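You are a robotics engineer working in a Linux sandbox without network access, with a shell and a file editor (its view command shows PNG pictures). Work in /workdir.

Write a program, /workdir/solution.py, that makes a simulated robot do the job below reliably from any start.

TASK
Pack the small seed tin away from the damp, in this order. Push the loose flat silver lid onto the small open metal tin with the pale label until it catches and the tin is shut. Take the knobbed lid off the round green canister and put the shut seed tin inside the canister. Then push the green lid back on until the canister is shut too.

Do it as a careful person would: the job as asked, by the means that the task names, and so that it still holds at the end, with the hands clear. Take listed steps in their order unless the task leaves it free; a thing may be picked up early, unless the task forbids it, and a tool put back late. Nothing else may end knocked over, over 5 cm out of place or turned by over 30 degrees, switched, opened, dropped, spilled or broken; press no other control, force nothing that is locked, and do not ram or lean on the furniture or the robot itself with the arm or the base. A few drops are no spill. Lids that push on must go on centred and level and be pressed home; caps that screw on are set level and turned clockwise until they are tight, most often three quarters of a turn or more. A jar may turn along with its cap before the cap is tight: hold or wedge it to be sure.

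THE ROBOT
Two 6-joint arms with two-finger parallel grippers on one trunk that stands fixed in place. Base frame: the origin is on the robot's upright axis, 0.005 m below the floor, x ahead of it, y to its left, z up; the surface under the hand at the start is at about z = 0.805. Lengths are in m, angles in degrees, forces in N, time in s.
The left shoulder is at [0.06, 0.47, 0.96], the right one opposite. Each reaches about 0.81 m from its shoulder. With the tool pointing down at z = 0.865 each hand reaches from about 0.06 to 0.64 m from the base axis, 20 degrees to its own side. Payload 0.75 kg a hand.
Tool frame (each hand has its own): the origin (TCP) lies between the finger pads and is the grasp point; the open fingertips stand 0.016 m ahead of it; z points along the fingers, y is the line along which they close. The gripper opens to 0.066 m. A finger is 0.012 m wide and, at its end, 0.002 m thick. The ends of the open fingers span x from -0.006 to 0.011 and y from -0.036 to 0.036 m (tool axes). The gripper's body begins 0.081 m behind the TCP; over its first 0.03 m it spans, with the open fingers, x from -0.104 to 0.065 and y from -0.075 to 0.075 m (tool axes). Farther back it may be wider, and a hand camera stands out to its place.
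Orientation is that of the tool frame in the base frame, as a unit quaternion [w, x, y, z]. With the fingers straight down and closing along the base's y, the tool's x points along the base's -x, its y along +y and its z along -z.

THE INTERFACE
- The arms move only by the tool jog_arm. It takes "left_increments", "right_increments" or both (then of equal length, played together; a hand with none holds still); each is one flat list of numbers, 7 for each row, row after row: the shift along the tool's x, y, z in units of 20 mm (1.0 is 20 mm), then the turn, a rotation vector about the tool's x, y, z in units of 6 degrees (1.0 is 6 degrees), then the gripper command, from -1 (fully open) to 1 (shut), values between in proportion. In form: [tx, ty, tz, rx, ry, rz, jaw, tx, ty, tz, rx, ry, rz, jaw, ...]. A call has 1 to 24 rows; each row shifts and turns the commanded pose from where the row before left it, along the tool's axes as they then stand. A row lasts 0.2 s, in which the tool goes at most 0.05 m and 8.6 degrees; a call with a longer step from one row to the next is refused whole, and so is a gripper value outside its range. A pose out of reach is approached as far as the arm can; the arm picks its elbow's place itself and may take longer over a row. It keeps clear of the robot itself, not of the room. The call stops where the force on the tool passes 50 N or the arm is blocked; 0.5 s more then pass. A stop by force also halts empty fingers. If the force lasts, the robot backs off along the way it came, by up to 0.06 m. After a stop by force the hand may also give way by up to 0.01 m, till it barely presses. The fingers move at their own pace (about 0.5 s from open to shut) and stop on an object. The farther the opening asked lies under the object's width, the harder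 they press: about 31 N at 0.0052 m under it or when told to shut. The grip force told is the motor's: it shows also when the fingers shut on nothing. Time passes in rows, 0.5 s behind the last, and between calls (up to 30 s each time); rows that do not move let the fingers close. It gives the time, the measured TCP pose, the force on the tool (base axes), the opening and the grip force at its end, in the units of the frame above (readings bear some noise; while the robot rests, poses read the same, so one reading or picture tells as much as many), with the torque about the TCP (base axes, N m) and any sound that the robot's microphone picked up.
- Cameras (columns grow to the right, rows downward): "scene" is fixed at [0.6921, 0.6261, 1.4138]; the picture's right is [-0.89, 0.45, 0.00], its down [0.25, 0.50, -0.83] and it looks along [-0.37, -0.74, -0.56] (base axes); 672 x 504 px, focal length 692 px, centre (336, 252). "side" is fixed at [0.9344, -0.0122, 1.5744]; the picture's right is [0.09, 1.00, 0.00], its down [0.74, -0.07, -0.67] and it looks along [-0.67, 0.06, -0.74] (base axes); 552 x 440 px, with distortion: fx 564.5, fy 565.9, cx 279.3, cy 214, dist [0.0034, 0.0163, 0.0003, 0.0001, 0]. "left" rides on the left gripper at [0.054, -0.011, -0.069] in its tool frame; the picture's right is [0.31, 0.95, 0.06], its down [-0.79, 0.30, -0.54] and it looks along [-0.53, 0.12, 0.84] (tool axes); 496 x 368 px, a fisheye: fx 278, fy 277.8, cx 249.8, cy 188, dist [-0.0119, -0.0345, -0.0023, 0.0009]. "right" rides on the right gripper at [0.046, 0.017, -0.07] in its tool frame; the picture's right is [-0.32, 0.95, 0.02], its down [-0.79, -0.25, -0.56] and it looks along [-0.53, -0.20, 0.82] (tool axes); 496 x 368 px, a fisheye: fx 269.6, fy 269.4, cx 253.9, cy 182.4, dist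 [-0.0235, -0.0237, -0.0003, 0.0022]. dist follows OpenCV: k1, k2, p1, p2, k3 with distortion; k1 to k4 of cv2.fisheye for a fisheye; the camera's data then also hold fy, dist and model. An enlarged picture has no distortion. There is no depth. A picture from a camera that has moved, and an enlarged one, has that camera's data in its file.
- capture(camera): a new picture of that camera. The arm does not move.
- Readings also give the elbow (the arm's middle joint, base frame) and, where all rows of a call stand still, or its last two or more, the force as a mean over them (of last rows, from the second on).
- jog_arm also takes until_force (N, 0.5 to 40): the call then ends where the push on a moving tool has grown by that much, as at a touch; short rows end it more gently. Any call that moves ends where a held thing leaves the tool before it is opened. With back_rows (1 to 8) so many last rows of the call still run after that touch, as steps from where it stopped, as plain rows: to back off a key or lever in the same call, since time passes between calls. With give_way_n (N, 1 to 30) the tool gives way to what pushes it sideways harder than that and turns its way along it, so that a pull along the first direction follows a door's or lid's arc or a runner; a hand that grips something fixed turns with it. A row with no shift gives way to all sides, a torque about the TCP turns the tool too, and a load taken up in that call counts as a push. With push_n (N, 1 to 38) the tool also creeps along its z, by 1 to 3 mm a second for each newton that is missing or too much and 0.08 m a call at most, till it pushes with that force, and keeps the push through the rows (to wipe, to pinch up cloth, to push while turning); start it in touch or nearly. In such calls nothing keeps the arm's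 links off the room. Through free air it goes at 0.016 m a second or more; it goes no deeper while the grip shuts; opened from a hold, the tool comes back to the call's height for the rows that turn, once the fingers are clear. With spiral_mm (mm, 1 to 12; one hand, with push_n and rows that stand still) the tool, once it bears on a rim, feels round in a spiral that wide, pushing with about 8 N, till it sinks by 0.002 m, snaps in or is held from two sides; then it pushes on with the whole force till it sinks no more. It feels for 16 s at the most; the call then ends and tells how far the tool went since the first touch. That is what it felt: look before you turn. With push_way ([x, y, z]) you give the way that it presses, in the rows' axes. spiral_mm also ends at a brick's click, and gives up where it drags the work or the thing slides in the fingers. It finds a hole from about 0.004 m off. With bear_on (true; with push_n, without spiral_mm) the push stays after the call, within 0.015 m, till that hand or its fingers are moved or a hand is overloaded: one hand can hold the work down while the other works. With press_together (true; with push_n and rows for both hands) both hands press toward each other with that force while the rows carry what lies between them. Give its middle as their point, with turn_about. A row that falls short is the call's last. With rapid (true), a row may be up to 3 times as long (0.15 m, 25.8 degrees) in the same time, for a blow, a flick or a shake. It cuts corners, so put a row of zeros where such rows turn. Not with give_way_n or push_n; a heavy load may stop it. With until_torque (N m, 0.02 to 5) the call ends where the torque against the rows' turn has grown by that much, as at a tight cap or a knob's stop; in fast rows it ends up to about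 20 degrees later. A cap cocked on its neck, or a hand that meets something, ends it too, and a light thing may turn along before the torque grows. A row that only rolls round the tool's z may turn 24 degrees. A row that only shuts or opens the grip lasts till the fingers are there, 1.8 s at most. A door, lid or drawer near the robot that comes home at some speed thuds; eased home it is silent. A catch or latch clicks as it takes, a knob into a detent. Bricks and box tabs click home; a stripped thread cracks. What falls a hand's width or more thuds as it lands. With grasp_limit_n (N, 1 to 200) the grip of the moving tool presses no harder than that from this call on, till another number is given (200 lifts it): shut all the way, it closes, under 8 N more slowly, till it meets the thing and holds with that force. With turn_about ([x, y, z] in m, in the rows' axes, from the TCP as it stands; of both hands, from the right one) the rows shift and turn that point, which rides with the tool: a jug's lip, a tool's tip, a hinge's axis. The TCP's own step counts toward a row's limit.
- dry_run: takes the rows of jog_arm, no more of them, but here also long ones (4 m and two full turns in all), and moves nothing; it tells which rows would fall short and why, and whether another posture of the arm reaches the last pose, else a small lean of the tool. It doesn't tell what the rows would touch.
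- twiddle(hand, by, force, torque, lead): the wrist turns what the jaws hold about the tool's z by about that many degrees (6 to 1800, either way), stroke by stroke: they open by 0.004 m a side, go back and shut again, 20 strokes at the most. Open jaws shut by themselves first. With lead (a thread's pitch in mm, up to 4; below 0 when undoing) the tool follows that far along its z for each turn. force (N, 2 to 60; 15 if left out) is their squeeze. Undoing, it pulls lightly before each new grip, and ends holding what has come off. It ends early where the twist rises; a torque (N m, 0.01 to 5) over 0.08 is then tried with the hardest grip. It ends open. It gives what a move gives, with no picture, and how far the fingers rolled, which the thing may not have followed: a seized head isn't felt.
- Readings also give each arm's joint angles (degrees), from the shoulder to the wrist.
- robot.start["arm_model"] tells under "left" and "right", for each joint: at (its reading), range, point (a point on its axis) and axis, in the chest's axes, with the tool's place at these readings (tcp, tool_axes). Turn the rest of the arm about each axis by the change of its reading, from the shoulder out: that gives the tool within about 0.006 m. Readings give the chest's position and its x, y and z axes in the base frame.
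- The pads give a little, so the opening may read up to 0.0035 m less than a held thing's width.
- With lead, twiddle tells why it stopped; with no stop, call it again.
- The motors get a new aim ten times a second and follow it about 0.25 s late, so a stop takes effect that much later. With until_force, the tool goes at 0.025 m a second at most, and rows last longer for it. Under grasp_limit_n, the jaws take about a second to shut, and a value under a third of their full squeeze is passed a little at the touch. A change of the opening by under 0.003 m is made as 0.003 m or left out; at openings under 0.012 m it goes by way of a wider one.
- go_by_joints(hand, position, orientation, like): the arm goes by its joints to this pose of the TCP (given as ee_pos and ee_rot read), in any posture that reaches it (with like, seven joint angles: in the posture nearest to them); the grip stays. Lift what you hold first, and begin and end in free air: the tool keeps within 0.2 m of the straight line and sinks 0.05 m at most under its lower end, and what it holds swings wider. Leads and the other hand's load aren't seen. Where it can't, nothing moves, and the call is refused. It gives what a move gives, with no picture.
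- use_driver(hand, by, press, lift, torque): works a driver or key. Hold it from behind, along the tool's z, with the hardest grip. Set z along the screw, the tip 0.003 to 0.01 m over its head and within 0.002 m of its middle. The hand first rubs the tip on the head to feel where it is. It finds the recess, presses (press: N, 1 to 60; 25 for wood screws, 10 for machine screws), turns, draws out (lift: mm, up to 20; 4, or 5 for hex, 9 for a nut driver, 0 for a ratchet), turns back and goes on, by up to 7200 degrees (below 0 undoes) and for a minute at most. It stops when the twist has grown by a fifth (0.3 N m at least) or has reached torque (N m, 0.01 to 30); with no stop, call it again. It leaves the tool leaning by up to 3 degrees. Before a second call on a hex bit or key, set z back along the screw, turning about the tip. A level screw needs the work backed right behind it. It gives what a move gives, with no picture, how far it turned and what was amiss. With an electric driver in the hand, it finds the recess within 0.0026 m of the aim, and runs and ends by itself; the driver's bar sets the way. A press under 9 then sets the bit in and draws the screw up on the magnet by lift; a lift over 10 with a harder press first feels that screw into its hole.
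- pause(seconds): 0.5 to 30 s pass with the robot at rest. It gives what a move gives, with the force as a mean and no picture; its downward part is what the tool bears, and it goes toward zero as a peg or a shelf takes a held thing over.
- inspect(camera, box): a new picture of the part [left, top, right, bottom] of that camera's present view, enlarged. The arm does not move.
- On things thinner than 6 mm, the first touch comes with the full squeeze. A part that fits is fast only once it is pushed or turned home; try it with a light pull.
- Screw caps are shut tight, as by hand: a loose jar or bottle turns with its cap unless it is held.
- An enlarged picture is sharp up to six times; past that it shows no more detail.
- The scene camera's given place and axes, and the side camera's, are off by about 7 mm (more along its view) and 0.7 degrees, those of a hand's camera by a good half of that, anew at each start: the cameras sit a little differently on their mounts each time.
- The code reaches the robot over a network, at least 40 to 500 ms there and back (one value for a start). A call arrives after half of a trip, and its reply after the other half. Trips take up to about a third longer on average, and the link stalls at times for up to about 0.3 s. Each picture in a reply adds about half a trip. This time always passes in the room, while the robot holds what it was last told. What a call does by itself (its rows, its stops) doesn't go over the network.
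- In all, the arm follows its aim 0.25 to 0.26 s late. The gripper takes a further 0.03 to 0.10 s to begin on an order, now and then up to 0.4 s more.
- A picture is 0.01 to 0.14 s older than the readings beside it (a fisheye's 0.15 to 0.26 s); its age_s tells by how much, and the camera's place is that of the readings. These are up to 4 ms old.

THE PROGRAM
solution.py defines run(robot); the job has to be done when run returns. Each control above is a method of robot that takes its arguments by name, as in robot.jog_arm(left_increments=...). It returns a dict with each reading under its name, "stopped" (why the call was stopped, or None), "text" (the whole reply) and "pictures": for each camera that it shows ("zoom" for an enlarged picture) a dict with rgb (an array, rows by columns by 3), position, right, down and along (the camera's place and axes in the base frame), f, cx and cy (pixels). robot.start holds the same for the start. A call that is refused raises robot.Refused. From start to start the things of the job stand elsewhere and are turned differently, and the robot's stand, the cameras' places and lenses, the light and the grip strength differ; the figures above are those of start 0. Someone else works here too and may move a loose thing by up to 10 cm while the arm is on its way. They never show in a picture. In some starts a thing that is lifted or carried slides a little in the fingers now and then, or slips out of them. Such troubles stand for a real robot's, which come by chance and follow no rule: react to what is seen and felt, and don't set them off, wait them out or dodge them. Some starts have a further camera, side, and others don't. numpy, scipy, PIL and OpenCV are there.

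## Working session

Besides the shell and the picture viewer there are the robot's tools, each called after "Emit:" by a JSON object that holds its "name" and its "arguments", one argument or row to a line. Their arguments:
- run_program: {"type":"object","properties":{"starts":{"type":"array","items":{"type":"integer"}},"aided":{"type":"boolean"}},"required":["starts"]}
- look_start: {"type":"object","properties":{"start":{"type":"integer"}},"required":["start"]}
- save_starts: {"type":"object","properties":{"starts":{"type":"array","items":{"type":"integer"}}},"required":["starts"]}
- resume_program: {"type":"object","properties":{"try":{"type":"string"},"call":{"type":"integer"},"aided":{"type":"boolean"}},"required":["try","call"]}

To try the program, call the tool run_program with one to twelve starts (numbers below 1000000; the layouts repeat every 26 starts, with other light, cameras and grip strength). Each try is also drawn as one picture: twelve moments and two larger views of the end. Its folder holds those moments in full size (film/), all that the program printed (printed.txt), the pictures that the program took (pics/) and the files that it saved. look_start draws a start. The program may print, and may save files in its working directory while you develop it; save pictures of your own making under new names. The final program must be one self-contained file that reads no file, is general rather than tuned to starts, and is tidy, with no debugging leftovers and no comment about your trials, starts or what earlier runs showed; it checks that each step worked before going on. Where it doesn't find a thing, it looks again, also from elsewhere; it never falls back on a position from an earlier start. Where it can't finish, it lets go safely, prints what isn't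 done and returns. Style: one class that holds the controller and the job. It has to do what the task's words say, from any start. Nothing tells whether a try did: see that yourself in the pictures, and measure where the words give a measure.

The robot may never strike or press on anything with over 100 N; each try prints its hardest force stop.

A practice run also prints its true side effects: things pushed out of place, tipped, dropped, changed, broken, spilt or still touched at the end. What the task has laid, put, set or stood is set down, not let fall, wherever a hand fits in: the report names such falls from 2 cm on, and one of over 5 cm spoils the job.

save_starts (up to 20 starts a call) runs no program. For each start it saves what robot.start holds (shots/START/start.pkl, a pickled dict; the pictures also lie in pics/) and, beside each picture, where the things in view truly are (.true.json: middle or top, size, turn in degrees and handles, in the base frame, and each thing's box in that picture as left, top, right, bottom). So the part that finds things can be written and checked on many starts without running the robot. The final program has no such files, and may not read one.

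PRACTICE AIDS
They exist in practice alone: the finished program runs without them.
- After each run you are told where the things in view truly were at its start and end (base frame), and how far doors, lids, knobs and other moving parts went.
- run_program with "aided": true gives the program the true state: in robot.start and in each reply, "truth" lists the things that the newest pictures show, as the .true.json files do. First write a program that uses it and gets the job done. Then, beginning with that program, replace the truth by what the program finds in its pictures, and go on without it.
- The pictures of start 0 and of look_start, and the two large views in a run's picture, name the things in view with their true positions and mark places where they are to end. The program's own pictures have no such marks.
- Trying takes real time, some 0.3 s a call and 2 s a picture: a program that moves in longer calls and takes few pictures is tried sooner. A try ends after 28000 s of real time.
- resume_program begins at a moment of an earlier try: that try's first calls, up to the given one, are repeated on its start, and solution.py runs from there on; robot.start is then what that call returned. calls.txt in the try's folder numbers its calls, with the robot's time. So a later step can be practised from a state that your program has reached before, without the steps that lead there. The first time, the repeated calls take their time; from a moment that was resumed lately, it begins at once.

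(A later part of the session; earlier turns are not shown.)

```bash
def candidates(view, shape):
    """The few places on the bench where the shape may stand, with their scores."""
    places = BENCH[sample(view.clear, project(view, BENCH + shape.height / 2 * UP)) > 0]
    if not len(places):
        return []
    scores, found = score(view, shape, places, UP, 0.0025), []
    for _ in range(4):
        best = places[scores.argmax()]
        scores[apart(places, best) < 0.03] = -1
        ray = unit(best - view.eye)
        near = np.concatenate([best + depth * ray + grid([0.003, 0.003, 0], 0.001)
                               for depth in np.linspace(-0.03, 0.03, 9)])
        found.append((best, score(view, shape, near, UP, 0.001).max()))
    return found


def fit(view, shape, place, up):
    """Refines a thing's place and axis on the view's edges; also gives the share of its edges that were found."""
    prior_up = up
    stiffness = 1 / np.array([0.02] * 3 + [np.radians(1.5 if shape is TIN_LID else 3.0)] * 2) ** 2
    for reach in 0.002 * np.repeat([1, 0.7, 0.5, 0.35, 0.25], [4, 2, 2, 2, 2]):
        frame = turn_between(UP, up)
        points, tangents, cues, weights = outline(shape, (view.eye - place) @ frame, 0.0015)
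        points, tangents = points @ frame.T, tangents @ frame.T
        pixels, normals = trace(view, points + place, tangents)
        weights = weights * sample(view.clear, pixels)
        span = max(2.0, reach * view.focal[0] / length(points.mean(0) + place - view.eye))
        offsets, power = find_edges(view, pixels, normals, cues, span)
        moves = [*np.eye(3), np.cross(frame[:, 0], points), np.cross(frame[:, 1], points)]
        rows = edge_motion(view, points + place, normals, moves)
        pull = stiffness * np.r_[0, 0, 0, (np.cross(up, prior_up) @ frame)[:2]]
        misfit = offsets * 2.5 / span
        for _ in range(4):
            trust = weights * power / (power + 4) / (1 + misfit ** 2) ** 2
            change = np.linalg.solve((rows.T * trust) @ rows + np.diag(stiffness), rows.T @ (trust * offsets) + pull)
            misfit = (offsets - rows @ change) * 2.5 / span
        place, up = place + change[:3], turn(frame[:, :2] @ change[3:]) @ up
    return place, up, weights[(np.abs(misfit) < 1) & (power > 0)].sum() / (weights.sum() + 1e-9)


def bare_bench(view, middle):
    """Which points of BENCH show in the view with the colour that the bench has round this middle."""
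    pixels = project(view, BENCH)
    colours, seen = sample(view.image, pixels) + 5, sample(view.clear, pixels) > 0
    near = seen & (apart(BENCH, middle) < 0.13)
    if near.sum() < 500:
        return np.zeros(len(BENCH), bool)
    ratio = np.log(colours / np.percentile(colours[near], 60, axis=0))
    return seen & (np.abs(ratio.mean(1)) < 0.22) & (np.ptp(ratio, axis=1) < 0.1)


# ---------------------------------------------------------------- the hand (tool frame)

FULL_OPENING = 0.066
PAD = np.array([0.003, 0.0, 0.009])
TIP = np.array([0.003, 0.0, 0.0158])
TIP_HALF_WIDTH = 0.005
# Straight edges and hull of the open finger on the +y side.
FINGER_EDGES = 0.001 * np.array([[[6.6, 33.24, 15.8], [-0.1, 33.24, 15.8]],
                                 [[-2.25, 33.42, 13.95], [-7.09, 34.75, 0.4]],
                                 [[-7.64, 34.9, -1.14], [-12.59, 36.25, -15.0]],
                                 [[11.38, 42.29, 0.0], [8.48, 36.47, 13.9]],
                                 [[14.42, 48.76, -15.0], [11.38, 42.29, 0.0]]])
FINGER_HULL = 0.001 * np.array([[8.1, 33.24, 15.8], [-1.6, 33.24, 15.8], [-12.6, 36.3, -15], [-25, 39.6, -50],
                                [0, 50, -55], [22, 66, -50], [14.4, 48.8, -15], [11.4, 42.3, 0], [8.1, 35.7, 15.8]])
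# Balls (x, y, z, radius) that enclose the open fingers, the gripper's body and the camera.
HAND_BALLS = 0.001 * np.array([[x, side * y, z, radius] for side in (1, -1) for x, y, z, radius in (
    (3, 35, 9, 7), (2, 38, -4, 10), (1, 42, -20, 14), (0, 48, -45, 22), (0, 55, -75, 25), (54, 10, -82, 20))])


def fit_mount(view):
    """The shift of a hand camera (view in the tool frame) that makes the open fingers match, and how well."""
    points = np.linspace(FINGER_EDGES[:, 0], FINGER_EDGES[:, 1], 10).reshape(-1, 3)
    tangents = np.tile(unit(FINGER_EDGES[:, 1] - FINGER_EDGES[:, 0]), (10, 1))
    points, tangents = np.vstack([points, points * [1, -1, 1]]), np.vstack([tangents, tangents * [-1, 1, -1]])
    shifts = (grid([0.011, 0.011, 0.009], 0.001) * [1, 1, 2]) @ view.axes.T
    pixels, normals = trace(view, points - shifts[:, None], tangents)
    grey = np.minimum(view.image.mean(2), 140)
    contrast = sum(sample(grey, pixels + gap * normals) - sample(grey, pixels - gap * normals) for gap in (3, 8))
    shift = shifts[contrast.mean(1).argmax()]
    for reach in (8, 5, 3, 3):
        pixels, normals = trace(view, points - shift, tangents)
        offsets, power = find_edges(view, pixels, normals, np.tile(CUES["dark"], (len(points), 1)), reach)
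        rows = edge_motion(view, points - shift, normals, -np.eye(3))
        trust = (power > 8) / (1 + (2 * offsets / reach) ** 2)
        shift = shift + np.linalg.lstsq(rows * trust[:, None], offsets * trust, rcond=None)[0]
    return shift, np.mean((power > 8) & (np.abs(offsets) < 1))


def tool_axes(heading, lean):
    """Fingers down, then leaning toward the heading; they close along a level line."""
    return turn(heading * UP) @ turn([0, np.pi - lean, 0])


def outward(axes):
    """The heading of such axes as a level unit vector."""
    return unit(np.cross(axes[:, 1], UP))


# ---------------------------------------------------------------- the arm

JOINTS = [0, 1, 3, 4, 5, 6]
WRIST_TO_TCP, WRIST_REACH = 0.2, 0.585
STIFFNESS = np.array([43, 265, 227, 10.4, 37, 10.4])  # N m for each radian that a joint trails its aim
# How far the aim runs ahead of a joint while its angle falls or rises; refined as the arm moves.
FALLING_LEAD = np.radians([-0.12, -1.9, -0.2, -0.45, -0.3, -0.05])
RISING_LEAD = np.radians([0.12, 0.4, 0.5, -0.3, 0.05, 0.15])
PITCH_JOINTS = np.array([False, True, True, False, True, False])


def read_pose(reading, name):
    w, x, y, z = reading[name + "_ee_rot"]
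    return np.array(reading[name + "_ee_pos"], float), Rotation.from_quat([x, y, z, w]).as_matrix()


def make_arm(start, name):
    model, chest = start["arm_model"][name], start["chest position"][2] * UP
    points = np.array(model["point"])[JOINTS] + chest
    return Record(name=name, side=np.sign(points[1, 1]), shoulder=points[1], points=points,
                  joint_axes=unit(np.array(model["axis"])[JOINTS]), at=np.radians(model["at"])[JOINTS],
                  tcp=np.array(model["tcp"]) + chest, tool=turn(rotvec_of(np.array(model["tool_axes"]).T)),
                  aim=read_pose(start, name), aim_unsure=np.ones(6, bool), opening=FULL_OPENING,
                  falling_lead=FALLING_LEAD, rising_lead=RISING_LEAD, skew=np.eye(3), camera=None, load=None)


def forward(arm, angles):
    """Position, axes and Jacobian of the tool at these joint angles."""
    rotation, shift, axes, points = np.eye(3), np.zeros(3), [], []
    for axis, point, step in zip(arm.joint_axes, arm.points, turn(arm.joint_axes * (angles - arm.at)[:, None])):
        axes.append(rotation @ axis)
        points.append(rotation @ point + shift)
        shift, rotation = shift + rotation @ (point - step @ point), rotation @ step
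    position = rotation @ arm.tcp + shift
    return position, rotation @ arm.tool, np.hstack([np.cross(axes, position - points), axes]).T


def inverse(arm, position, axes, angles):
    for _ in range(15):
        here, here_axes, jacobian = forward(arm, angles)
        error = np.r_[position - here, rotvec_of(axes @ here_axes.T)]
        if np.abs(error).max() < 1e-6:
            break
        step = np.linalg.solve(jacobian.T @ jacobian + 1e-6 * np.eye(6), jacobian.T @ error)
        angles = angles + np.clip(step, -0.3, 0.3)
    return angles


def stretch(arm, position, axes):
    """From the shoulder to the wrist."""
    return position - WRIST_TO_TCP * axes[:, 2] - arm.shoulder


def within_reach(arm, position, axes):
    """The position, drawn level toward the shoulder as far as the arm needs."""
    x, y, z = stretch(arm, position, axes)
    room = np.sqrt(max((WRIST_REACH + 0.012) ** 2 - z * z, 0))
    return position - max(1 - room / np.hypot(x, y), 0) * np.array([x, y, 0])


def bearing_from(arm, place):
    return np.arctan2(*(place - arm.shoulder)[1::-1])


def rows_between(start, end, opening):
    """Rows of jog_arm from one commanded pose to the next."""
    shift, rotvec = end[0] - start[0], rotvec_of(start[1].T @ end[1])
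    count = int(max(length(shift) / 0.048, np.degrees(length(rotvec)) / 8.4)) + 1
    return [[*(shift @ start[1] @ turn(rotvec * i / count) / count / 0.02), *(np.degrees(rotvec) / count / 6),
             1 - 2 * opening / FULL_OPENING] for i in range(count)]


def eased(start, end, step):
    """Poses along a straight way that begins and ends gently."""
    shift, rotvec = end[0] - start[0], rotvec_of(start[1].T @ end[1])
    count = int(1.5 * max(length(shift) / step, np.degrees(length(rotvec)) / 5)) + 2
    shares = np.linspace(0, 1, count + 1)[1:]
    return [(start[0] + shift * share, start[1] @ turn(rotvec * share)) for share in shares ** 2 * (3 - 2 * shares)]


# ---------------------------------------------------------------- the job

# Where the left hand waits, then other places that it looks from; mirrored for the right hand.
LOOKOUTS = np.array([[0.26, 0.25, 1.08], [0.34, 0.1, 1.06], [0.36, 0.3, 1.08]])
CLEAR_HEIGHT = 0.16  # of the TCP over the bench: the fingertips pass over every thing of the job
EASY_RANGE = 0.655  # from the shoulder: a hand works on the tin without leaning much
# The way of a lid onto a rim, in mm: outward from the middle, above the rim, dip of its near edge; then rows.
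HOOK_PATH = [((-7, 18, 9), 0), ((-6, 3.5, 8.5), 6), ((4, 2, 7.5), 9), ((7, -1, 4.5), 6), ((10, -4, 1), 6),
             ((10, -7, 0), 2)]
PRESS_FORCES = (6, 11, 16, 21, 26, 31, 36)
MOST_SETBACKS = 14


class SeedTinPacker:
    """Drives both arms through the job. A step that goes wrong raises RuntimeError and is begun again."""

    def __init__(self, robot):
        self.robot = robot
        self.reading = robot.start
        self.arms = [make_arm(robot.start, name) for name in ("left", "right")]
        self.fixed_cameras = [name for name in ("scene", "side") if name in robot.start["pictures"]]
        self.tin_lid = Record(name="silver lid", shape=TIN_LID, place=None, loose=True, misses=[])
        self.can_lid = Record(name="green lid", shape=CAN_LID, place=None, loose=False, misses=[])
        self.tin = Record(name="seed tin", shape=OPEN_TIN, place=None, loose=True, misses=[],
                          lid=self.tin_lid, open_shape=OPEN_TIN, shut_shape=SHUT_TIN, caught=False)
        self.can = Record(name="canister", shape=SHUT_CAN, place=None, loose=True, misses=[],
                          lid=self.can_lid, open_shape=OPEN_CAN, shut_shape=SHUT_CAN, caught=True)
        self.things = [self.can, self.can_lid, self.tin, self.tin_lid]
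        self.listening_to = None
        self.bare = np.zeros(len(BENCH), bool)
        self.bench_front = None

    # ------------------------------------------------------------ readings

    def call(self, control, **arguments):
        try:
            reply = getattr(self.robot, control)(**arguments)
        except self.robot.Refused as refusal:
            raise RuntimeError(f"{control} was refused: {refusal}") from refusal
        if "left_ee_pos" in reply:
            self.reading = reply
        heard = str(reply.get("heard", ""))
        if self.listening_to and ("snap" in heard or "pop" in heard):
            self.listening_to.caught = heard.rfind("snap") > heard.rfind("pop")
        return reply

    def pose(self, arm):
        """The tool's pose, with its axes corrected by what its camera has shown."""
        position, axes = read_pose(self.reading, arm.name)
        return position, axes @ arm.skew

    def angles(self, arm):
        rough = np.radians(self.reading[arm.name + "_joint angles"])[JOINTS]
        return inverse(arm, *read_pose(self.reading, arm.name), rough)

    def lead(self, arm):
        """How far each joint's aim lies ahead of it."""
        angles = self.angles(arm)
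        return inverse(arm, *arm.aim, angles) - angles

    def holds(self, arm, shape):
        return abs(self.reading[arm.name + "_grip_width"] - shape.width) < 0.0045

    # ------------------------------------------------------------ moving

    def drive(self, arm, aims, rests=1):
        """Sends the arm through these aims for its joints, and checks that it went and kept its load."""
        steps, last = [], arm.aim
        for pose in [forward(arm, angles)[:2] for angles in aims] + [None] * rests:
            pose = pose or last
            steps += [(row, pose) for row in rows_between(last, pose, arm.opening)]
            last = pose
        for first in range(0, len(steps), 24):
            rows, poses = zip(*steps[first:first + 24])
            stopped = self.call("jog_arm", **{arm.name + "_increments": np.ravel(rows).tolist()})["stopped"]
            arm.aim = poses[-1]
            if stopped:
                arm.aim = forward(arm, self.angles(arm) + (arm.falling_lead + arm.rising_lead) / 2)[:2]
                arm.aim_unsure[:] = True
            if arm.load and not self.holds(arm, arm.load.thing.shape):
                thing, arm.load = arm.load.thing, None
                raise RuntimeError(f"the {thing.name} is no longer between the fingers")
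            if stopped:
                raise RuntimeError(f"the {arm.name} arm was stopped: {stopped}")

    def follow(self, arm, poses):
        """Goes through the poses, one a row, each joint's aim leading by what its friction takes."""
        angles, aims, run = self.angles(arm), [], np.zeros(6)
        lead = np.clip(self.lead(arm), arm.falling_lead, arm.rising_lead)
        for position, axes in poses:
            axes = axes @ arm.skew.T
            change = inverse(arm, within_reach(arm, position, axes), axes, angles) - angles
            angles, run = angles + change, np.where(change * run < 0, 0, run) + change
            lead = np.clip(lead + 12 * change, arm.falling_lead, arm.rising_lead)
            aims.append(angles + lead)
        self.drive(arm, aims)
        telling = np.abs(run) > 0.015
        short = np.where(telling, angles - self.angles(arm), 0)
        arm.aim = forward(arm, aims[-1] - short * arm.aim_unsure)[:2]
        lesson = 0.3 * np.clip(short, -0.01, 0.01) * ~arm.aim_unsure
        arm.rising_lead = arm.rising_lead + lesson * (run > 0)
        arm.falling_lead = np.minimum(arm.falling_lead + lesson * (run < 0), arm.rising_lead - 0.002)
        arm.aim_unsure &= ~telling

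    def glide(self, arm, *corners, step=0.025):
        corners = [self.pose(arm), *corners]
        self.follow(arm, [pose for start, end in zip(corners, corners[1:]) for pose in eased(start, end, step)])

    def rise(self, arm, height):
        position, axes = self.pose(arm)
        self.glide(arm, (position + height * UP, axes), step=0.008)

    def travel(self, arm, position, axes, level=0.0):
        """Up, across at this level or higher, and down to the pose."""
        here, here_axes = self.pose(arm)
        level = max(level, here[2], position[2])
        self.glide(arm, (np.r_[here[:2], level], here_axes), (np.r_[position[:2], level], axes), (position, axes))

    def nudge(self, arm, position, axes):
        """One small corrected step toward a pose close by; against something, the push adds up."""
        angles, lead, (here, here_axes) = self.angles(arm), self.lead(arm), self.pose(arm)
        jacobian = forward(arm, angles)[2]
        weighted = jacobian.T / np.array([0.0004, 0.0004, 0.0007, 0.015, 0.015, 0.03]) ** 2
        error = np.r_[position - here, rotvec_of(axes @ here_axes.T)]
        change = np.linalg.solve(weighted @ jacobian + 400 * np.eye(6), weighted @ error)
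        if -0.009 < change[1] < 0:  # the shoulder sticks too much to be turned back by so little
            change = np.linalg.solve(weighted @ jacobian + np.diag([400, 1e8, 400, 400, 400, 400]), weighted @ error)
        slack = arm.rising_lead - arm.falling_lead
        lead = np.where(PITCH_JOINTS & (change > 0.001), np.maximum(lead, arm.rising_lead - 0.2 * slack), lead)
        lead = np.where(PITCH_JOINTS & (change < -0.001), np.minimum(lead, arm.falling_lead + 0.2 * slack), lead)
        self.drive(arm, [angles + lead + 0.85 * change])

    def lower(self, arm, position, axes, beyond=0.0):
        """Steps down to the position, or this far beyond, until something bears; gives the height left over it."""
        lowest, stalls = position[2] - beyond, 0
        for _ in range(30):
            height = self.pose(arm)[0][2]
            if height < lowest + 0.0008 or stalls == 2:
                break
            self.nudge(arm, np.r_[position[:2], max(height - 0.003, lowest - 0.0005)], axes)
            pushing = self.lead(arm)[1] > arm.rising_lead[1]
            stalls = stalls + 1 if pushing and height - self.pose(arm)[0][2] < 0.0007 else 0
        return self.pose(arm)[0][2] - position[2]

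    def set_fingers(self, arm, opening):
        """Stops pushing, then moves the fingers."""
        self.follow(arm, [self.pose(arm)])
        arm.opening, arm.load = opening, None
        self.drive(arm, [], rests=3)

    def park(self, arm, lookout=0):
        position = LOOKOUTS[lookout] * [1, arm.side, 1]
        if length(self.pose(arm)[0] - position) > 0.02:
            self.travel(arm, position, tool_axes(-0.35 * arm.side, 0))

    # ------------------------------------------------------------ planning

    def nearer_arm(self, thing):
        if thing.place is None:
            raise RuntimeError(f"the {thing.name} shows in no camera")
        return min(self.arms, key=lambda arm: apart(arm.shoulder, thing.place))

    def others(self, *left_out):
        return [thing for thing in self.things
                if thing.loose and thing.place is not None and all(thing is not other for other in left_out)]

    def choose_axes(self, arm, stations, left_out):
        """Tool axes of one lean for stations (lowest TCP, rise over it), within reach and clear of the things."""
        def cost(axes, position, rise):
            total = 3000 * max(length(stretch(arm, position + rise * UP, axes @ arm.skew.T)) - WRIST_REACH, 0)
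            balls = position + HAND_BALLS[:, :3] @ axes.T
            for thing in self.others(*left_out):
                gaps = np.maximum(apart(balls, thing.place) - thing.shape.radius,
                                  balls[:, 2] - thing.place[2] - thing.shape.height + 0.012) - HAND_BALLS[:, 3]
                total += 1500 * max(0.025 - gaps.min(), 0)
            return total

        plans = []
        for lean in range(0, 61, 3):
            total, chosen = lean, []
            for position, rise in stations:
                options = []
                for swing in range(-90, 91, 15):
                    axes = tool_axes(bearing_from(arm, position) + np.radians(swing), np.radians(lean))
                    options.append((cost(axes, position, rise) + abs(swing) / 6, axes))
                least, axes = min(options, key=lambda option: option[0])
                total += least
                chosen.append(axes)
            plans.append((total, chosen))
        return min(plans, key=lambda plan: plan[0])[1]

    def free_spot(self, thing, arms):
        """A bare place on the bench near the thing, clear of the others and handy for these arms."""
        size = 2 * round((thing.shape.radius + 0.04) / BENCH_STEP) + 1
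        bare = cv2.blur(np.float32(self.bare).reshape(BENCH_SHAPE), (size, size), borderType=cv2.BORDER_CONSTANT)
        cost = 6 * (1 - bare.ravel()) + apart(BENCH, thing.place) / 0.15
        cost += np.maximum(self.bench_front - BENCH[:, 0], 0) / 0.012
        for arm in arms:
            cost += np.maximum(np.abs(apart(BENCH, arm.shoulder) - 0.48) - 0.09, 0) ** 2 / 0.05 ** 2
        for other in self.others(thing):
            cost += np.maximum(other.shape.radius + thing.shape.radius + 0.06 - apart(BENCH, other.place), 0) / 0.005
        return np.r_[BENCH[cost.argmin(), :2], thing.place[2]]

    # ------------------------------------------------------------ seeing

    def hand_view(self, arm, picture):
        """The view of a hand camera's picture with the fingers hidden, and the tool's pose when it was taken."""
        view = make_view(picture)
        axes = view.axes @ arm.camera.axes.T
        position = view.eye - axes @ arm.camera.given_eye
        axes = axes @ arm.skew
        view.eye, view.axes = position + axes @ arm.camera.eye, axes @ arm.camera.axes
        finger = FINGER_HULL - [0, (FULL_OPENING - self.reading[arm.name + "_grip_width"]) / 2, 0]
        for side in (1, -1):
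            hide(view, position + finger * [1, side, 1] @ axes.T)
        return view, position, axes

    def look_round(self, arm):
        """A whole picture of the open hand's camera; its fingers show how the camera sits on its bracket."""
        picture = self.call("capture", camera=arm.name)["pictures"][arm.name]
        if not arm.camera or arm.camera.match < 0.85:
            position, axes = read_pose(self.reading, arm.name)
            camera = make_view(picture)
            camera.eye, camera.axes = (camera.eye - position) @ axes, axes.T @ camera.axes
            shift, camera.match = fit_mount(camera)
            camera.given_eye, camera.eye = camera.eye, camera.eye + shift
            if not arm.camera or camera.match > arm.camera.match:
                arm.camera = camera
        return self.hand_view(arm, picture)[0]

    def look_closely(self, arm, shape, place, margin):
        """Like hand_view, of an enlarged picture of a thing and this much round it."""
        position, axes = self.pose(arm)
        points = place + cylinder_points(shape.radius + margin, -0.005, shape.height + 0.005)
        pixels = np.clip(project(arm.camera, (points - position) @ axes), 0, arm.camera.clear.shape[::-1])
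        box = [int(value) for value in (*pixels.min(0), *pixels.max(0))]
        return self.hand_view(arm, self.call("inspect", camera=arm.name, box=box)["pictures"]["zoom"])

    def survey(self, lookout):
        """Finds about where every loose thing stands, by the votes of all cameras."""
        views = []
        for arm in self.arms:
            self.park(arm)
        for arm in self.arms:
            self.park(arm, lookout)
            views.append((self.look_round(arm), 0.5))
            self.park(arm)
        views += [(make_view(self.call("capture", camera=name)["pictures"][name]), 1.0) for name in self.fixed_cameras]
        for thing in filter(lambda thing: thing.loose, self.things):
            votes = [Record(view=view, place=place, trust=trust, weight=trust * (match - 0.25))
                     for view, trust in views for place, match in candidates(view, thing.shape) if match > 0.25]
            best, thing.place = 0, None
            for vote in votes:
                agreeing = [other for other in votes if apart(other.place, vote.place) < 0.03 / other.trust]
                total = vote.weight + sum(other.weight for other in agreeing)
                total *= 0.4 ** sum(apart(miss, vote.place) < 0.03 for miss in thing.misses)
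                if total > best:
                    best, thing.place, backers = total, vote.place, agreeing
            for vote in backers if best else []:
                hide_thing(vote.view, thing.shape, vote.place)
        places = np.array([thing.place for thing in self.others()])
        if len(places):
            self.bare |= np.any([bare_bench(view, places.mean(0)) for view, _ in views], axis=0)
            self.bench_front = self.bench_front or places[:, 0].min() - 0.02

    def sight(self, arm, thing, spread=0.009):
        """Measures a standing thing with the hand's camera. As it is upright, it also shows the hand's tilt."""
        view, position, axes = self.look_closely(arm, thing.shape, thing.place, spread + 0.005)
        place, match = search(view, thing.shape, thing.place, UP, [spread, spread, min(spread, 0.024)])
        place, up, support = fit(view, thing.shape, place, UP)
        if match < 0.2 or support < 0.4 or up[2] < 0.98:
            thing.misses.append(thing.place)
            raise RuntimeError(f"the {thing.name} does not show where it was")
        correction = turn_between(up, UP)
        arm.skew = arm.skew @ axes.T @ correction @ axes
        thing.place = position + correction @ (place - position)
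        return thing.place

    def sight_load(self, arm):
        """Measures how the held thing now sits in the fingers."""
        load, shape, (position, axes) = arm.load, arm.load.thing.shape, self.pose(arm)
        view, position, axes = self.look_closely(arm, shape, position + axes @ load.place, 0.012)
        middle, options = position + axes @ (load.place + shape.grip * load.up), []
        for tilt in (0, -0.12, 0.12):
            up = axes @ turn([0, tilt, 0]) @ load.up
            options.append((*search(view, shape, middle - shape.grip * up, up, [0.009] * 3), up))
        place, match, up = max(options, key=lambda option: option[1])
        place, up, support = fit(view, shape, place, up)
        if match < 0.15 or support < 0.35:
            raise RuntimeError(f"the {load.thing.name} does not show in the fingers as it was taken")
        load.place, load.up = (place - position) @ axes, up @ axes

    def peek(self, arm, base, place):
        """Where the open base stands near this place, by the part of it that shows beside the held lid, or None."""
        view, position, axes = self.look_closely(arm, base.open_shape, place, 0.02)
        hide_thing(view, base.lid.shape, position + axes @ arm.load.place, axes @ arm.load.up)
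        place, match = search(view, base.open_shape, place, UP, [0.018, 0.018, 0], least_share=0.25)
        return place if match > 0.22 else None

    def locate(self, arm, thing):
        """Brings the empty hand high over a thing that is known roughly, and sights it."""
        for other in self.arms:
            if other is not arm:
                self.park(other)
        position = thing.place + CLEAR_HEIGHT * UP
        axes, = self.choose_axes(arm, [(position, 0)], self.things)
        self.travel(arm, position - 0.02 * outward(axes), axes)
        if arm.camera.match < 0.85:
            self.look_round(arm)
        self.sight(arm, thing, spread=0.045)

    # ------------------------------------------------------------ handling

    def load_pose(self, load, place, axes, tilt=0.0):
        """The tool's pose, near these axes, that has the load's foot at the place, level or dipping toward the arm."""
        axes = turn(-tilt * axes[:, 1]) @ turn_between(axes @ load.up, UP) @ axes
        return place - axes @ load.place, axes

    def grasp(self, arm, thing, axes):
        shape = thing.shape
        load = Record(thing=thing, place=PAD - shape.grip * axes[2], up=axes[2])
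        hover = (shape.height - shape.grip + 0.024) * UP
        self.travel(arm, *self.load_pose(load, thing.place + hover, axes))
        self.sight(arm, thing)
        self.glide(arm, self.load_pose(load, thing.place + hover - 0.008 * UP, axes), step=0.004)
        if self.lower(arm, *self.load_pose(load, thing.place, axes)) > 0.004:
            raise RuntimeError(f"the fingers did not get down round the {thing.name}")
        self.set_fingers(arm, 0.0)
        if not self.holds(arm, shape):
            raise RuntimeError(f"the fingers did not shut on the {thing.name}")
        arm.load = load

    def carry(self, arm, place, axes, tilt=0.0):
        """Takes the load's foot to a place, no higher than the things on the way demand."""
        load, (here, here_axes) = arm.load, self.pose(arm)
        position, axes = self.load_pose(load, place, axes, tilt)
        way = np.linspace(here + here_axes @ load.place, place, 30)
        tops = [other.place[2] + other.shape.height + 0.02 for other in self.others(load.thing)
                if apart(way, other.place).min() < other.shape.radius + 0.08]
        self.travel(arm, position, axes, max(tops, default=0) + position[2] - place[2])

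    def set_down(self, arm, spot, axes):
        thing = arm.load.thing
        self.carry(arm, spot + 0.018 * UP, axes)
        self.sight_load(arm)
        if self.lower(arm, *self.load_pose(arm.load, spot, axes), beyond=0.014) < -0.012:
            self.bare &= apart(BENCH, spot) > 0.06
            raise RuntimeError(f"nothing bore the {thing.name} where it was to stand")
        self.set_fingers(arm, FULL_OPENING)
        thing.place = spot
        self.rise(arm, 0.035)

    def bring_within_range(self, thing, arms):
        """Moves the thing to a handier spot if one of these arms would have to lean far for it."""
        spot = self.free_spot(thing, arms)
        before, after = (max(apart(arm.shoulder, place) for arm in arms) for place in (thing.place, spot))
        if before < max(EASY_RANGE, after + 0.03):
            return
        arm = self.nearer_arm(thing)
        self.locate(arm, thing)
        spot = self.free_spot(thing, arms)
        stations = [(place + thing.shape.grip * UP, 0.04) for place in (thing.place, spot)]
        at_thing, at_spot = self.choose_axes(arm, stations, [thing])
        self.grasp(arm, thing, at_thing)
        self.rise(arm, 0.02)
        self.set_down(arm, spot, at_spot)

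    def hook_on(self, arm, base, axes, tilted_rim, level_rim):
        """Takes the held lid down HOOK_PATH and tells whether it went over the rim."""
        shape, poses = base.lid.shape, []
        for (start, _), (end, count) in zip(HOOK_PATH, HOOK_PATH[1:]):
            for out, above, dip in 0.001 * np.linspace(start, end, count + 1)[bool(poses):]:
                rim = level_rim + (tilted_rim - level_rim) * dip / 0.009
                poses.append(self.load_pose(arm.load, rim + out * outward(axes) + above * UP, axes, dip / shape.radius))
        self.glide(arm, poses[0], step=0.008)
        self.follow(arm, poses[1:7])
        self.follow(arm, poses[7:])
        base.place = level_rim - base.shape.height * UP + 0.009 * outward(axes)
        seat = base.place + (base.shape.height - shape.depth) * UP
        self.lower(arm, *self.load_pose(arm.load, seat, axes), beyond=0.009)
        self.sight_load(arm)
        position, axes = self.pose(arm)
        return -0.007 < (position + axes @ arm.load.place - seat)[2] < 0.5 * shape.depth

    # ------------------------------------------------------------ steps

    def put_lid_on(self, base):
        lid = base.lid
        arm = self.nearer_arm(lid if base is self.tin else base)
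        self.nearer_arm(lid), self.nearer_arm(base)
        if base is self.tin:
            self.bring_within_range(base, [arm, self.nearer_arm(self.can)])
        self.locate(arm, lid)
        self.locate(arm, base)
        rim, grip = base.shape.height * UP, lid.shape.grip * UP
        at_lid, at_base = self.choose_axes(arm, [(lid.place + grip, 0.04), (base.place + rim + grip, 0.05)], [lid])

        # The lid will hide the base, so the empty hand measures it from the poses that it will have.
        held = Record(place=PAD - lid.shape.grip * at_lid[2], up=at_lid[2])
        aside = lid.shape.radius * (0.3 * outward(at_base) - arm.side * at_base[:, 1]) + 0.03 * UP
        marks = []
        for offset, tilt in ((aside, 0), (0.024 * UP, 0.009 / lid.shape.radius), (0.012 * UP, 0)):
            self.travel(arm, *self.load_pose(held, base.place + rim + offset, at_base, tilt))
            marks.append(self.sight(arm, base))
        marks, skew = np.array(marks), arm.skew

        self.rise(arm, max(base.place[2] + CLEAR_HEIGHT - self.pose(arm)[0][2], 0))
        self.grasp(arm, lid, at_lid)
        self.rise(arm, 0.02)
        arm.skew, self.listening_to = skew, base
        for _ in range(3):
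            self.carry(arm, base.place + rim + aside, at_base)
            self.sight_load(arm)
            seen = self.peek(arm, base, marks[0] + base.place - marks[2])
            if seen is None:
                raise RuntimeError(f"the {base.name} does not show under its lid")
            marks += seen - marks[0]
            if self.hook_on(arm, base, at_base, marks[1] + rim, marks[2] + rim):
                self.set_fingers(arm, FULL_OPENING)
                base.shape, lid.loose = base.shut_shape, False
                self.rise(arm, 0.028)
                return
            self.rise(arm, 0.03)
        raise RuntimeError(f"the {lid.name} did not go over the rim")

    def press_home(self, base):
        """Presses the middle of the lid with the shut fingertips, harder and harder, until it snaps."""
        arm = min(self.arms, key=lambda arm: apart(self.pose(arm)[0], base.place))
        if apart(self.pose(arm)[0], base.place) > 0.03:
            arm = self.nearer_arm(base)
            self.locate(arm, base)
        top = base.shape.height * UP
        axes, = self.choose_axes(arm, [(base.place + top + 0.016 * UP, 0.04)], [base])
        tip = axes @ (TIP - [TIP_HALF_WIDTH * np.clip(8 * axes[2, 0], -1, 1), 0, 0])
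        self.travel(arm, base.place + top - tip + 0.016 * UP, axes)
        position = self.sight(arm, base) + top - tip
        self.set_fingers(arm, 0.0)
        self.listening_to = base
        if abs(self.lower(arm, position, axes, beyond=0.008)) > 0.006:
            raise RuntimeError(f"the {base.lid.name} was not felt where it shows")
        angles = self.angles(arm)
        give = forward(arm, angles)[2].T @ np.r_[-UP, np.cross(tip, -UP)] / STIFFNESS
        lead = np.where(PITCH_JOINTS & (give > 0), arm.rising_lead, (arm.rising_lead + arm.falling_lead) / 2)
        for force in PRESS_FORCES:
            if not base.caught:
                self.drive(arm, [angles + lead + force * give], rests=2)
        self.drive(arm, [angles + lead])
        self.rise(arm, 0.025)
        self.set_fingers(arm, FULL_OPENING)
        if not base.caught:
            raise RuntimeError(f"the {base.lid.name} did not snap")

    def open_canister(self):
        can, lid = self.can, self.can_lid
        arm = self.nearer_arm(can)
        self.locate(arm, can)
        lid.place = can.place
        spot = self.free_spot(lid, [arm])
        stations = [(can.place + SHUT_CAN.grip * UP, 0.05), (spot + CAN_LID.grip * UP, 0.04)]
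        at_can, at_spot = self.choose_axes(arm, stations, [can])
        self.listening_to = can
        self.grasp(arm, can, at_can)
        arm.load.thing, arm.load.place = lid, PAD - CAN_LID.grip * at_can[2]
        can.shape, lid.loose = OPEN_CAN, True
        self.rise(arm, 0.035)
        can.caught = False
        self.set_down(arm, spot, at_spot)

    def stow_tin(self):
        can, tin = self.can, self.tin
        arm = self.nearer_arm(can)
        self.nearer_arm(tin)
        self.listening_to = tin
        self.bring_within_range(tin, [arm])
        self.locate(arm, can)
        over = (OPEN_CAN.height + 0.02) * UP
        stations = [(tin.place + SHUT_TIN.grip * UP, 0.08), (can.place + over + SHUT_TIN.grip * UP, 0)]
        at_tin, at_can = self.choose_axes(arm, stations, [tin])
        self.travel(arm, can.place + 0.13 * UP, at_can)
        self.sight(arm, can)
        skew = arm.skew
        self.locate(arm, tin)
        self.grasp(arm, tin, at_tin)
        self.rise(arm, 0.02)
        arm.skew = skew
        # Leaning fingers get deepest with the tin a little beyond the middle.
        floor = can.place + OPEN_CAN.floor * UP + min(-0.025 * at_can[2, 0], 0.01) * outward(at_can)
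        self.carry(arm, floor + over, at_can)
        self.sight_load(arm)
        self.glide(arm, self.load_pose(arm.load, floor + over - 0.008 * UP, at_can),
                   self.load_pose(arm.load, floor + 0.03 * UP, at_can), step=0.01)
        gap = self.lower(arm, *self.load_pose(arm.load, floor, at_can), beyond=0.003)
        if gap > 0.035:
            raise RuntimeError("the seed tin did not go down into the canister")
        self.set_fingers(arm, 0.0625)
        tin.loose = False
        self.rise(arm, 0.06)
        self.set_fingers(arm, FULL_OPENING)

    def steps_left(self):
        can, tin = self.can, self.tin
        steps = [(tin.shape is OPEN_TIN, "put the silver lid on the seed tin", lambda: self.put_lid_on(tin)),
                 (tin.loose and not tin.caught, "press the silver lid home", lambda: self.press_home(tin)),
                 (tin.loose and can.shape is SHUT_CAN, "open the canister", self.open_canister),
                 (tin.loose, "put the seed tin in the canister", self.stow_tin),
                 (tin.loose or can.shape is OPEN_CAN, "put the green lid back on", lambda: self.put_lid_on(can)),
                 (tin.loose or not can.caught, "press the green lid home", lambda: self.press_home(can))]
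        return [Record(words=words, do=do) for wanted, words, do in steps if wanted]

    def free_hands(self):
        """Sets down whatever is held, and takes both hands, open, out of the way."""
        for arm in self.arms:
            if arm.load:
                self.rise(arm, 0.02)
                self.set_down(arm, self.free_spot(arm.load.thing, [arm]), self.pose(arm)[1])
            if arm.opening < FULL_OPENING:
                self.set_fingers(arm, FULL_OPENING)
            self.park(arm)

    def run(self):
        for setbacks in range(MOST_SETBACKS):
            try:
                self.free_hands()
                self.survey(setbacks // 2 % len(LOOKOUTS))
                while self.steps_left():
                    self.steps_left()[0].do()
                break
            except RuntimeError as setback:
                print(f"Setback: {setback}.")
        self.free_hands()
        undone = [step.words for step in self.steps_left()]
        print("Not done: " + "; ".join(undone) + "." if undone else "The shut seed tin is in the shut canister.")


def run(robot):
    SeedTinPacker(robot).run()
E
cat > wrap.py <<'E'


# ======== development logging ========
import pickle, traceback, time
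np.set_printoptions(precision=4, suppress=True, linewidth=200)
D = Record(T={}, log=[], ims=[], n=0, last=None, fit=None, job=None)
NAMES = {"silver lid": "tin lid", "green lid": "lid", "seed tin": "marigold seed tin", "canister": "storage tin"}
def mm(v, d=1): return str(np.round(np.asarray(v) * 1000, d).tolist()).replace(' ', '')
def tfoot(n):
    t = D.T.get(NAMES.get(n, n))
    return None if t is None else np.array(t['centre'][:2] + [t['foot_top_z'][0]])
def say(*a):
    with open('trace.txt', 'a') as f: print(f"[{D.n} {D.job.reading['time_s']:.0f}s]", *a, file=f)
def snap(view, shape, place, up, text):
    F = turn_between(UP, up); P, T, c, w = outline(shape, (view.eye - place) @ F, 0.005); U = project(view, P[w > 0] @ F.T + place)
    im = np.clip(view.image, 0, 255).astype(np.uint8)[:, :, ::-1].copy(); im[view.clear == 0, 0] = 130
    k = 300 / max(im.shape[:2]); im = cv2.resize(im, None, fx=k, fy=k, interpolation=cv2.INTER_AREA)
    for u in U: cv2.circle(im, tuple(int(np.clip(a * 16, -1e6, 1e6)) for a in (u + .5) * k - .5), 12, (0, 0, 255), -1, cv2.LINE_AA, 4)
    out = np.zeros((300, 300, 3), np.uint8); out[:im.shape[0], :im.shape[1]] = im[:300, :300]
    text = f"{D.n} {text}"; cv2.putText(out, text, (3, 13), 0, 0.45, (255, 255, 255), 3); cv2.putText(out, text, (3, 13), 0, 0.45, (200, 0, 0), 1); D.ims.append(out)
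def shname(shape): return [k for k, v in globals().items() if v is shape and k.isupper()][0]
def keep(view, shape, args):
    D.log.append(('view', dict(n=D.n, eye=view.eye, axes=view.axes, clear=np.packbits(view.clear), shape=shname(shape), args=args)))
_search, _fit = search, fit
def search(view, shape, *a, **k):
    r = _search(view, shape, *a, **k); D.last = (view, shape, r); keep(view, shape, (a, k)); return r
def fit(view, shape, place, up, *a, **k):
    r = _fit(view, shape, place, up, *a, **k); D.fit = r; snap(view, shape, r[0], r[1], f"{D.last[2][1]:.2f} {r[2]:.2f}"); return r
def after(name, fn=None, before=None):
    old = getattr(SeedTinPacker, name, None)
    if old is None: return
    def new(self, *a, **k):
        if before: before(self, *a, **k)
        r = 'FAIL'
        try:
            r = old(self, *a, **k); return r
        finally:
            try:
                if fn: fn(self, r, *a, **k)
            except Exception: say('log error', name, traceback.format_exc()[-300:])
    setattr(SeedTinPacker, name, new)
def failed(r): return isinstance(r, str) and r == 'FAIL'
def on_call(s, r, control, **k):
    D.n += 1
    if failed(r): return say('REFUSED', control)
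    t = r.get('truth')
    if t:
        for th in (t['things'] if isinstance(t, dict) else t): D.T[th['name']] = th
    D.log.append((control, dict(r, n=D.n)))
    if r.get('heard') or r['stopped']: say('  !!', r.get('heard'), r['stopped'])
after('call', on_call)
def on_sight(s, r, arm, thing, *a, **k):
    t = tfoot(thing.name)
    say(' sight', arm.name[0], thing.name, 'FAIL' if failed(r) else mm(thing.place), f"m{D.last[2][1]:.2f} s{D.fit[2]:.2f} up", np.round(np.degrees(D.fit[1][:2]), 1), 'skew', np.round(np.degrees(rotvec_of(arm.skew)), 1), '' if t is None else 'err ' + mm(thing.place - t))
after('sight', on_sight)
def rel(a, b):
    A, B = tfoot(a), tfoot(b)
    return '' if A is None or B is None else f"rel {mm(A - B, 0)} tilts {D.T[NAMES[a]]['tilt']} {D.T[NAMES[b]]['tilt']}"
def on_load(s, r, arm, *a, **k):
    L = arm.load; n = L.thing.name
    say(' load', n, 'FAIL' if failed(r) else '', 'grip at', mm(L.place + L.thing.shape.grip * L.up), 'up', np.round(np.degrees(L.up[:2]), 1), f"s{D.fit[2]:.2f} w{s.reading[arm.name + '_grip_width']}", rel(n, 'seed tin' if n == 'silver lid' else 'canister'))
after('sight_load', on_load)
def on_peek(s, r, arm, base, place, *a, **k):
    v, sh, (p, m) = D.last; snap(v, sh, p, UP, f"peek {m:.2f}"); say(' peek', f"{m:.2f}", mm(p - place), 'NONE' if r is None else '')
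after('peek', on_peek)
TR = []
after('nudge', lambda s, r, arm, p, R: TR.append((s.pose(arm)[0], s.reading[arm.name + '_contact_force'][2])))
after('lower', lambda s, r, arm, p, R, **k: say(' lower', ' '.join(f"{mm(q - p)[1:-1]}|{f:.0f}" for q, f in (TR if len(TR) < 9 else TR[:2] + TR[-6:])), len(TR)), lambda s, arm, *a, **k: (TR.clear(), TR.append((s.pose(arm)[0], 0))))
def on_follow(s, r, arm, poses, *a, **k):
    if len(poses) > 1:
        e = s.pose(arm)[0] - poses[-1][0]
        if length(e) > 0.004 or D.hook: say('   follow', arm.name[0], len(poses), mm(e))
D.hook = False
after('follow', on_follow)
after('hook_on', lambda s, r, *a, **k: (setattr(D, 'hook', False), say(' HOOK', r)), lambda *a, **k: setattr(D, 'hook', True))
def on_survey(s, r, *a):
    say('survey', *[f"{t.name} {None if t.place is None else mm(t.place, 0)}" + ('' if t.place is None or tfoot(t.name) is None else ' err ' + mm(t.place - tfoot(t.name), 0)) for t in s.things if t.loose], 'cams', [(round(a.camera.match, 2), mm(a.camera.eye - a.camera.given_eye)) for a in s.arms])
after('survey', on_survey)
def on_spot(s, r, thing, arms):
    im = cv2.cvtColor(np.uint8(s.bare).reshape(BENCH_SHAPE) * 200, cv2.COLOR_GRAY2BGR)
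    for p, rad, c in [(t.place, t.shape.radius, (255, 0, 0)) for t in s.others()] + [(r, thing.shape.radius, (0, 0, 255))]:
        cv2.circle(im, tuple(int(v) for v in ((p - BENCH[0]) / BENCH_STEP)[1::-1]), int(rad / BENCH_STEP), c, 1)
    out = np.zeros((300, 300, 3), np.uint8); out[:121, :221] = im[::-1, ::-1]; D.ims.append(out); say(' spot', thing.name, mm(r, 0))
after('free_spot', on_spot)
after('choose_axes', lambda s, r, arm, st, lo, *a, **k: len(lo) < 4 and say(' axes', arm.name[0], 'lean', round(np.degrees(np.arccos(-r[0][2, 2]))), 'swing', [round(np.degrees(np.arctan2(*outward(R)[1::-1]) - bearing_from(arm, x[0]))) for R, x in zip(r, st)]))
for _n in ('put_lid_on', 'press_home', 'open_canister', 'stow_tin', 'free_hands', 'set_down', 'grasp'):
    after(_n, None, lambda s, *a, _n=_n, **k: say(_n.upper(), *[x.name for x in a if hasattr(x, 'name')]))
_print = print
def print(*a, **k):
    if 'file' not in k: say('>>>', *a); a = (f"[{D.n}]",) + a
    _print(*a, **k)
def run(robot):
    D.job = job = SeedTinPacker(robot); D.log.append(('start', robot.start)); t0 = time.process_time()
    try: job.run()
    finally:
        say('cpu', round(time.process_time() - t0), 'leads', *[np.round(np.degrees(x), 2) for a in job.arms for x in (a.falling_lead, a.rising_lead)])
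        pickle.dump(D.log, open('log.pkl', 'wb')); ims = D.ims + [np.zeros((300, 300, 3), np.uint8)] * (-len(D.ims) % 7)
        for i in range(0, len(ims), 42): cv2.imwrite(f'fits{i // 42}.jpg', np.vstack([np.hstack(ims[j:j + 7]) for j in range(i, min(i + 42, len(ims)), 7)]))
E
cat > mk.sh <<'E'
#!/bin/sh
cd /workdir/dev && sed "s/^MOST_SETBACKS = .*/MOST_SETBACKS = ${1:-5}/" main.py | cat - wrap.py > ../solution.py && python3 -c "import sys; sys.path.insert(0,'/workdir'); import solution"
E
chmod +x mk.sh; ./mk.sh 3; df -h /workdir | tail -1
```

```text
/dev/vda        252G  2.2G   79G   3% /
```

Emit:
{"name": "run_program", "arguments": {
  "starts": [17,3],
  "aided": true
}}

```text
start 17: the program ran to its end; ended at 323 s after 168 calls; force stops 0; side effects: none; picture: runs/016_start17/film.png
truly, at the start (base frame, m): marigold seed tin middle [0.406, -0.001, 0.828], turned -64.0 degrees; storage tin middle [0.401, 0.141, 0.844], turned 81.0 degrees; lid middle [0.401, 0.141, 0.897], turned 81.0 degrees; tin lid middle [0.428, -0.234, 0.806], turned -150.0 degrees; grow bag rim middle [0.501, 0.567, 0.992]
truly, at the end (base frame, m): marigold seed tin middle [0.411, 0.138, 0.832], turned -60.0 degrees; storage tin middle [0.411, 0.142, 0.844], turned 79.0 degrees; lid middle [0.411, 0.142, 0.896], turned 83.0 degrees; tin lid middle [0.411, 0.138, 0.858], turned -123.0 degrees; grow bag rim middle [0.501, 0.567, 0.992]; open grow bag middle [0.501, 0.568, 0.876], turned -95.0 degrees
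[168] The shut seed tin is in the shut canister.

start 3: the program ran to its end; ended at 365 s after 198 calls; force stops 0; side effects: none; picture: runs/016_start3/film.png
truly, at the start (base frame, m): marigold seed tin middle [0.473, 0.017, 0.825], turned 40.0 degrees; storage tin middle [0.42, 0.135, 0.841], turned -61.0 degrees; lid middle [0.42, 0.135, 0.894], turned -61.0 degrees; tin lid middle [0.417, -0.116, 0.802], turned -107.0 degrees
truly, at the end (base frame, m): marigold seed tin middle [0.419, 0.111, 0.829], turned 45.0 degrees; storage tin middle [0.412, 0.11, 0.841], turned -63.0 degrees; lid middle [0.413, 0.111, 0.893], turned -59.0 degrees; tin lid middle [0.419, 0.111, 0.855], turned -97.0 degrees
[24] Setback: the fingers did not get down round the silver lid.
[198] The shut seed tin is in the shut canister.
```

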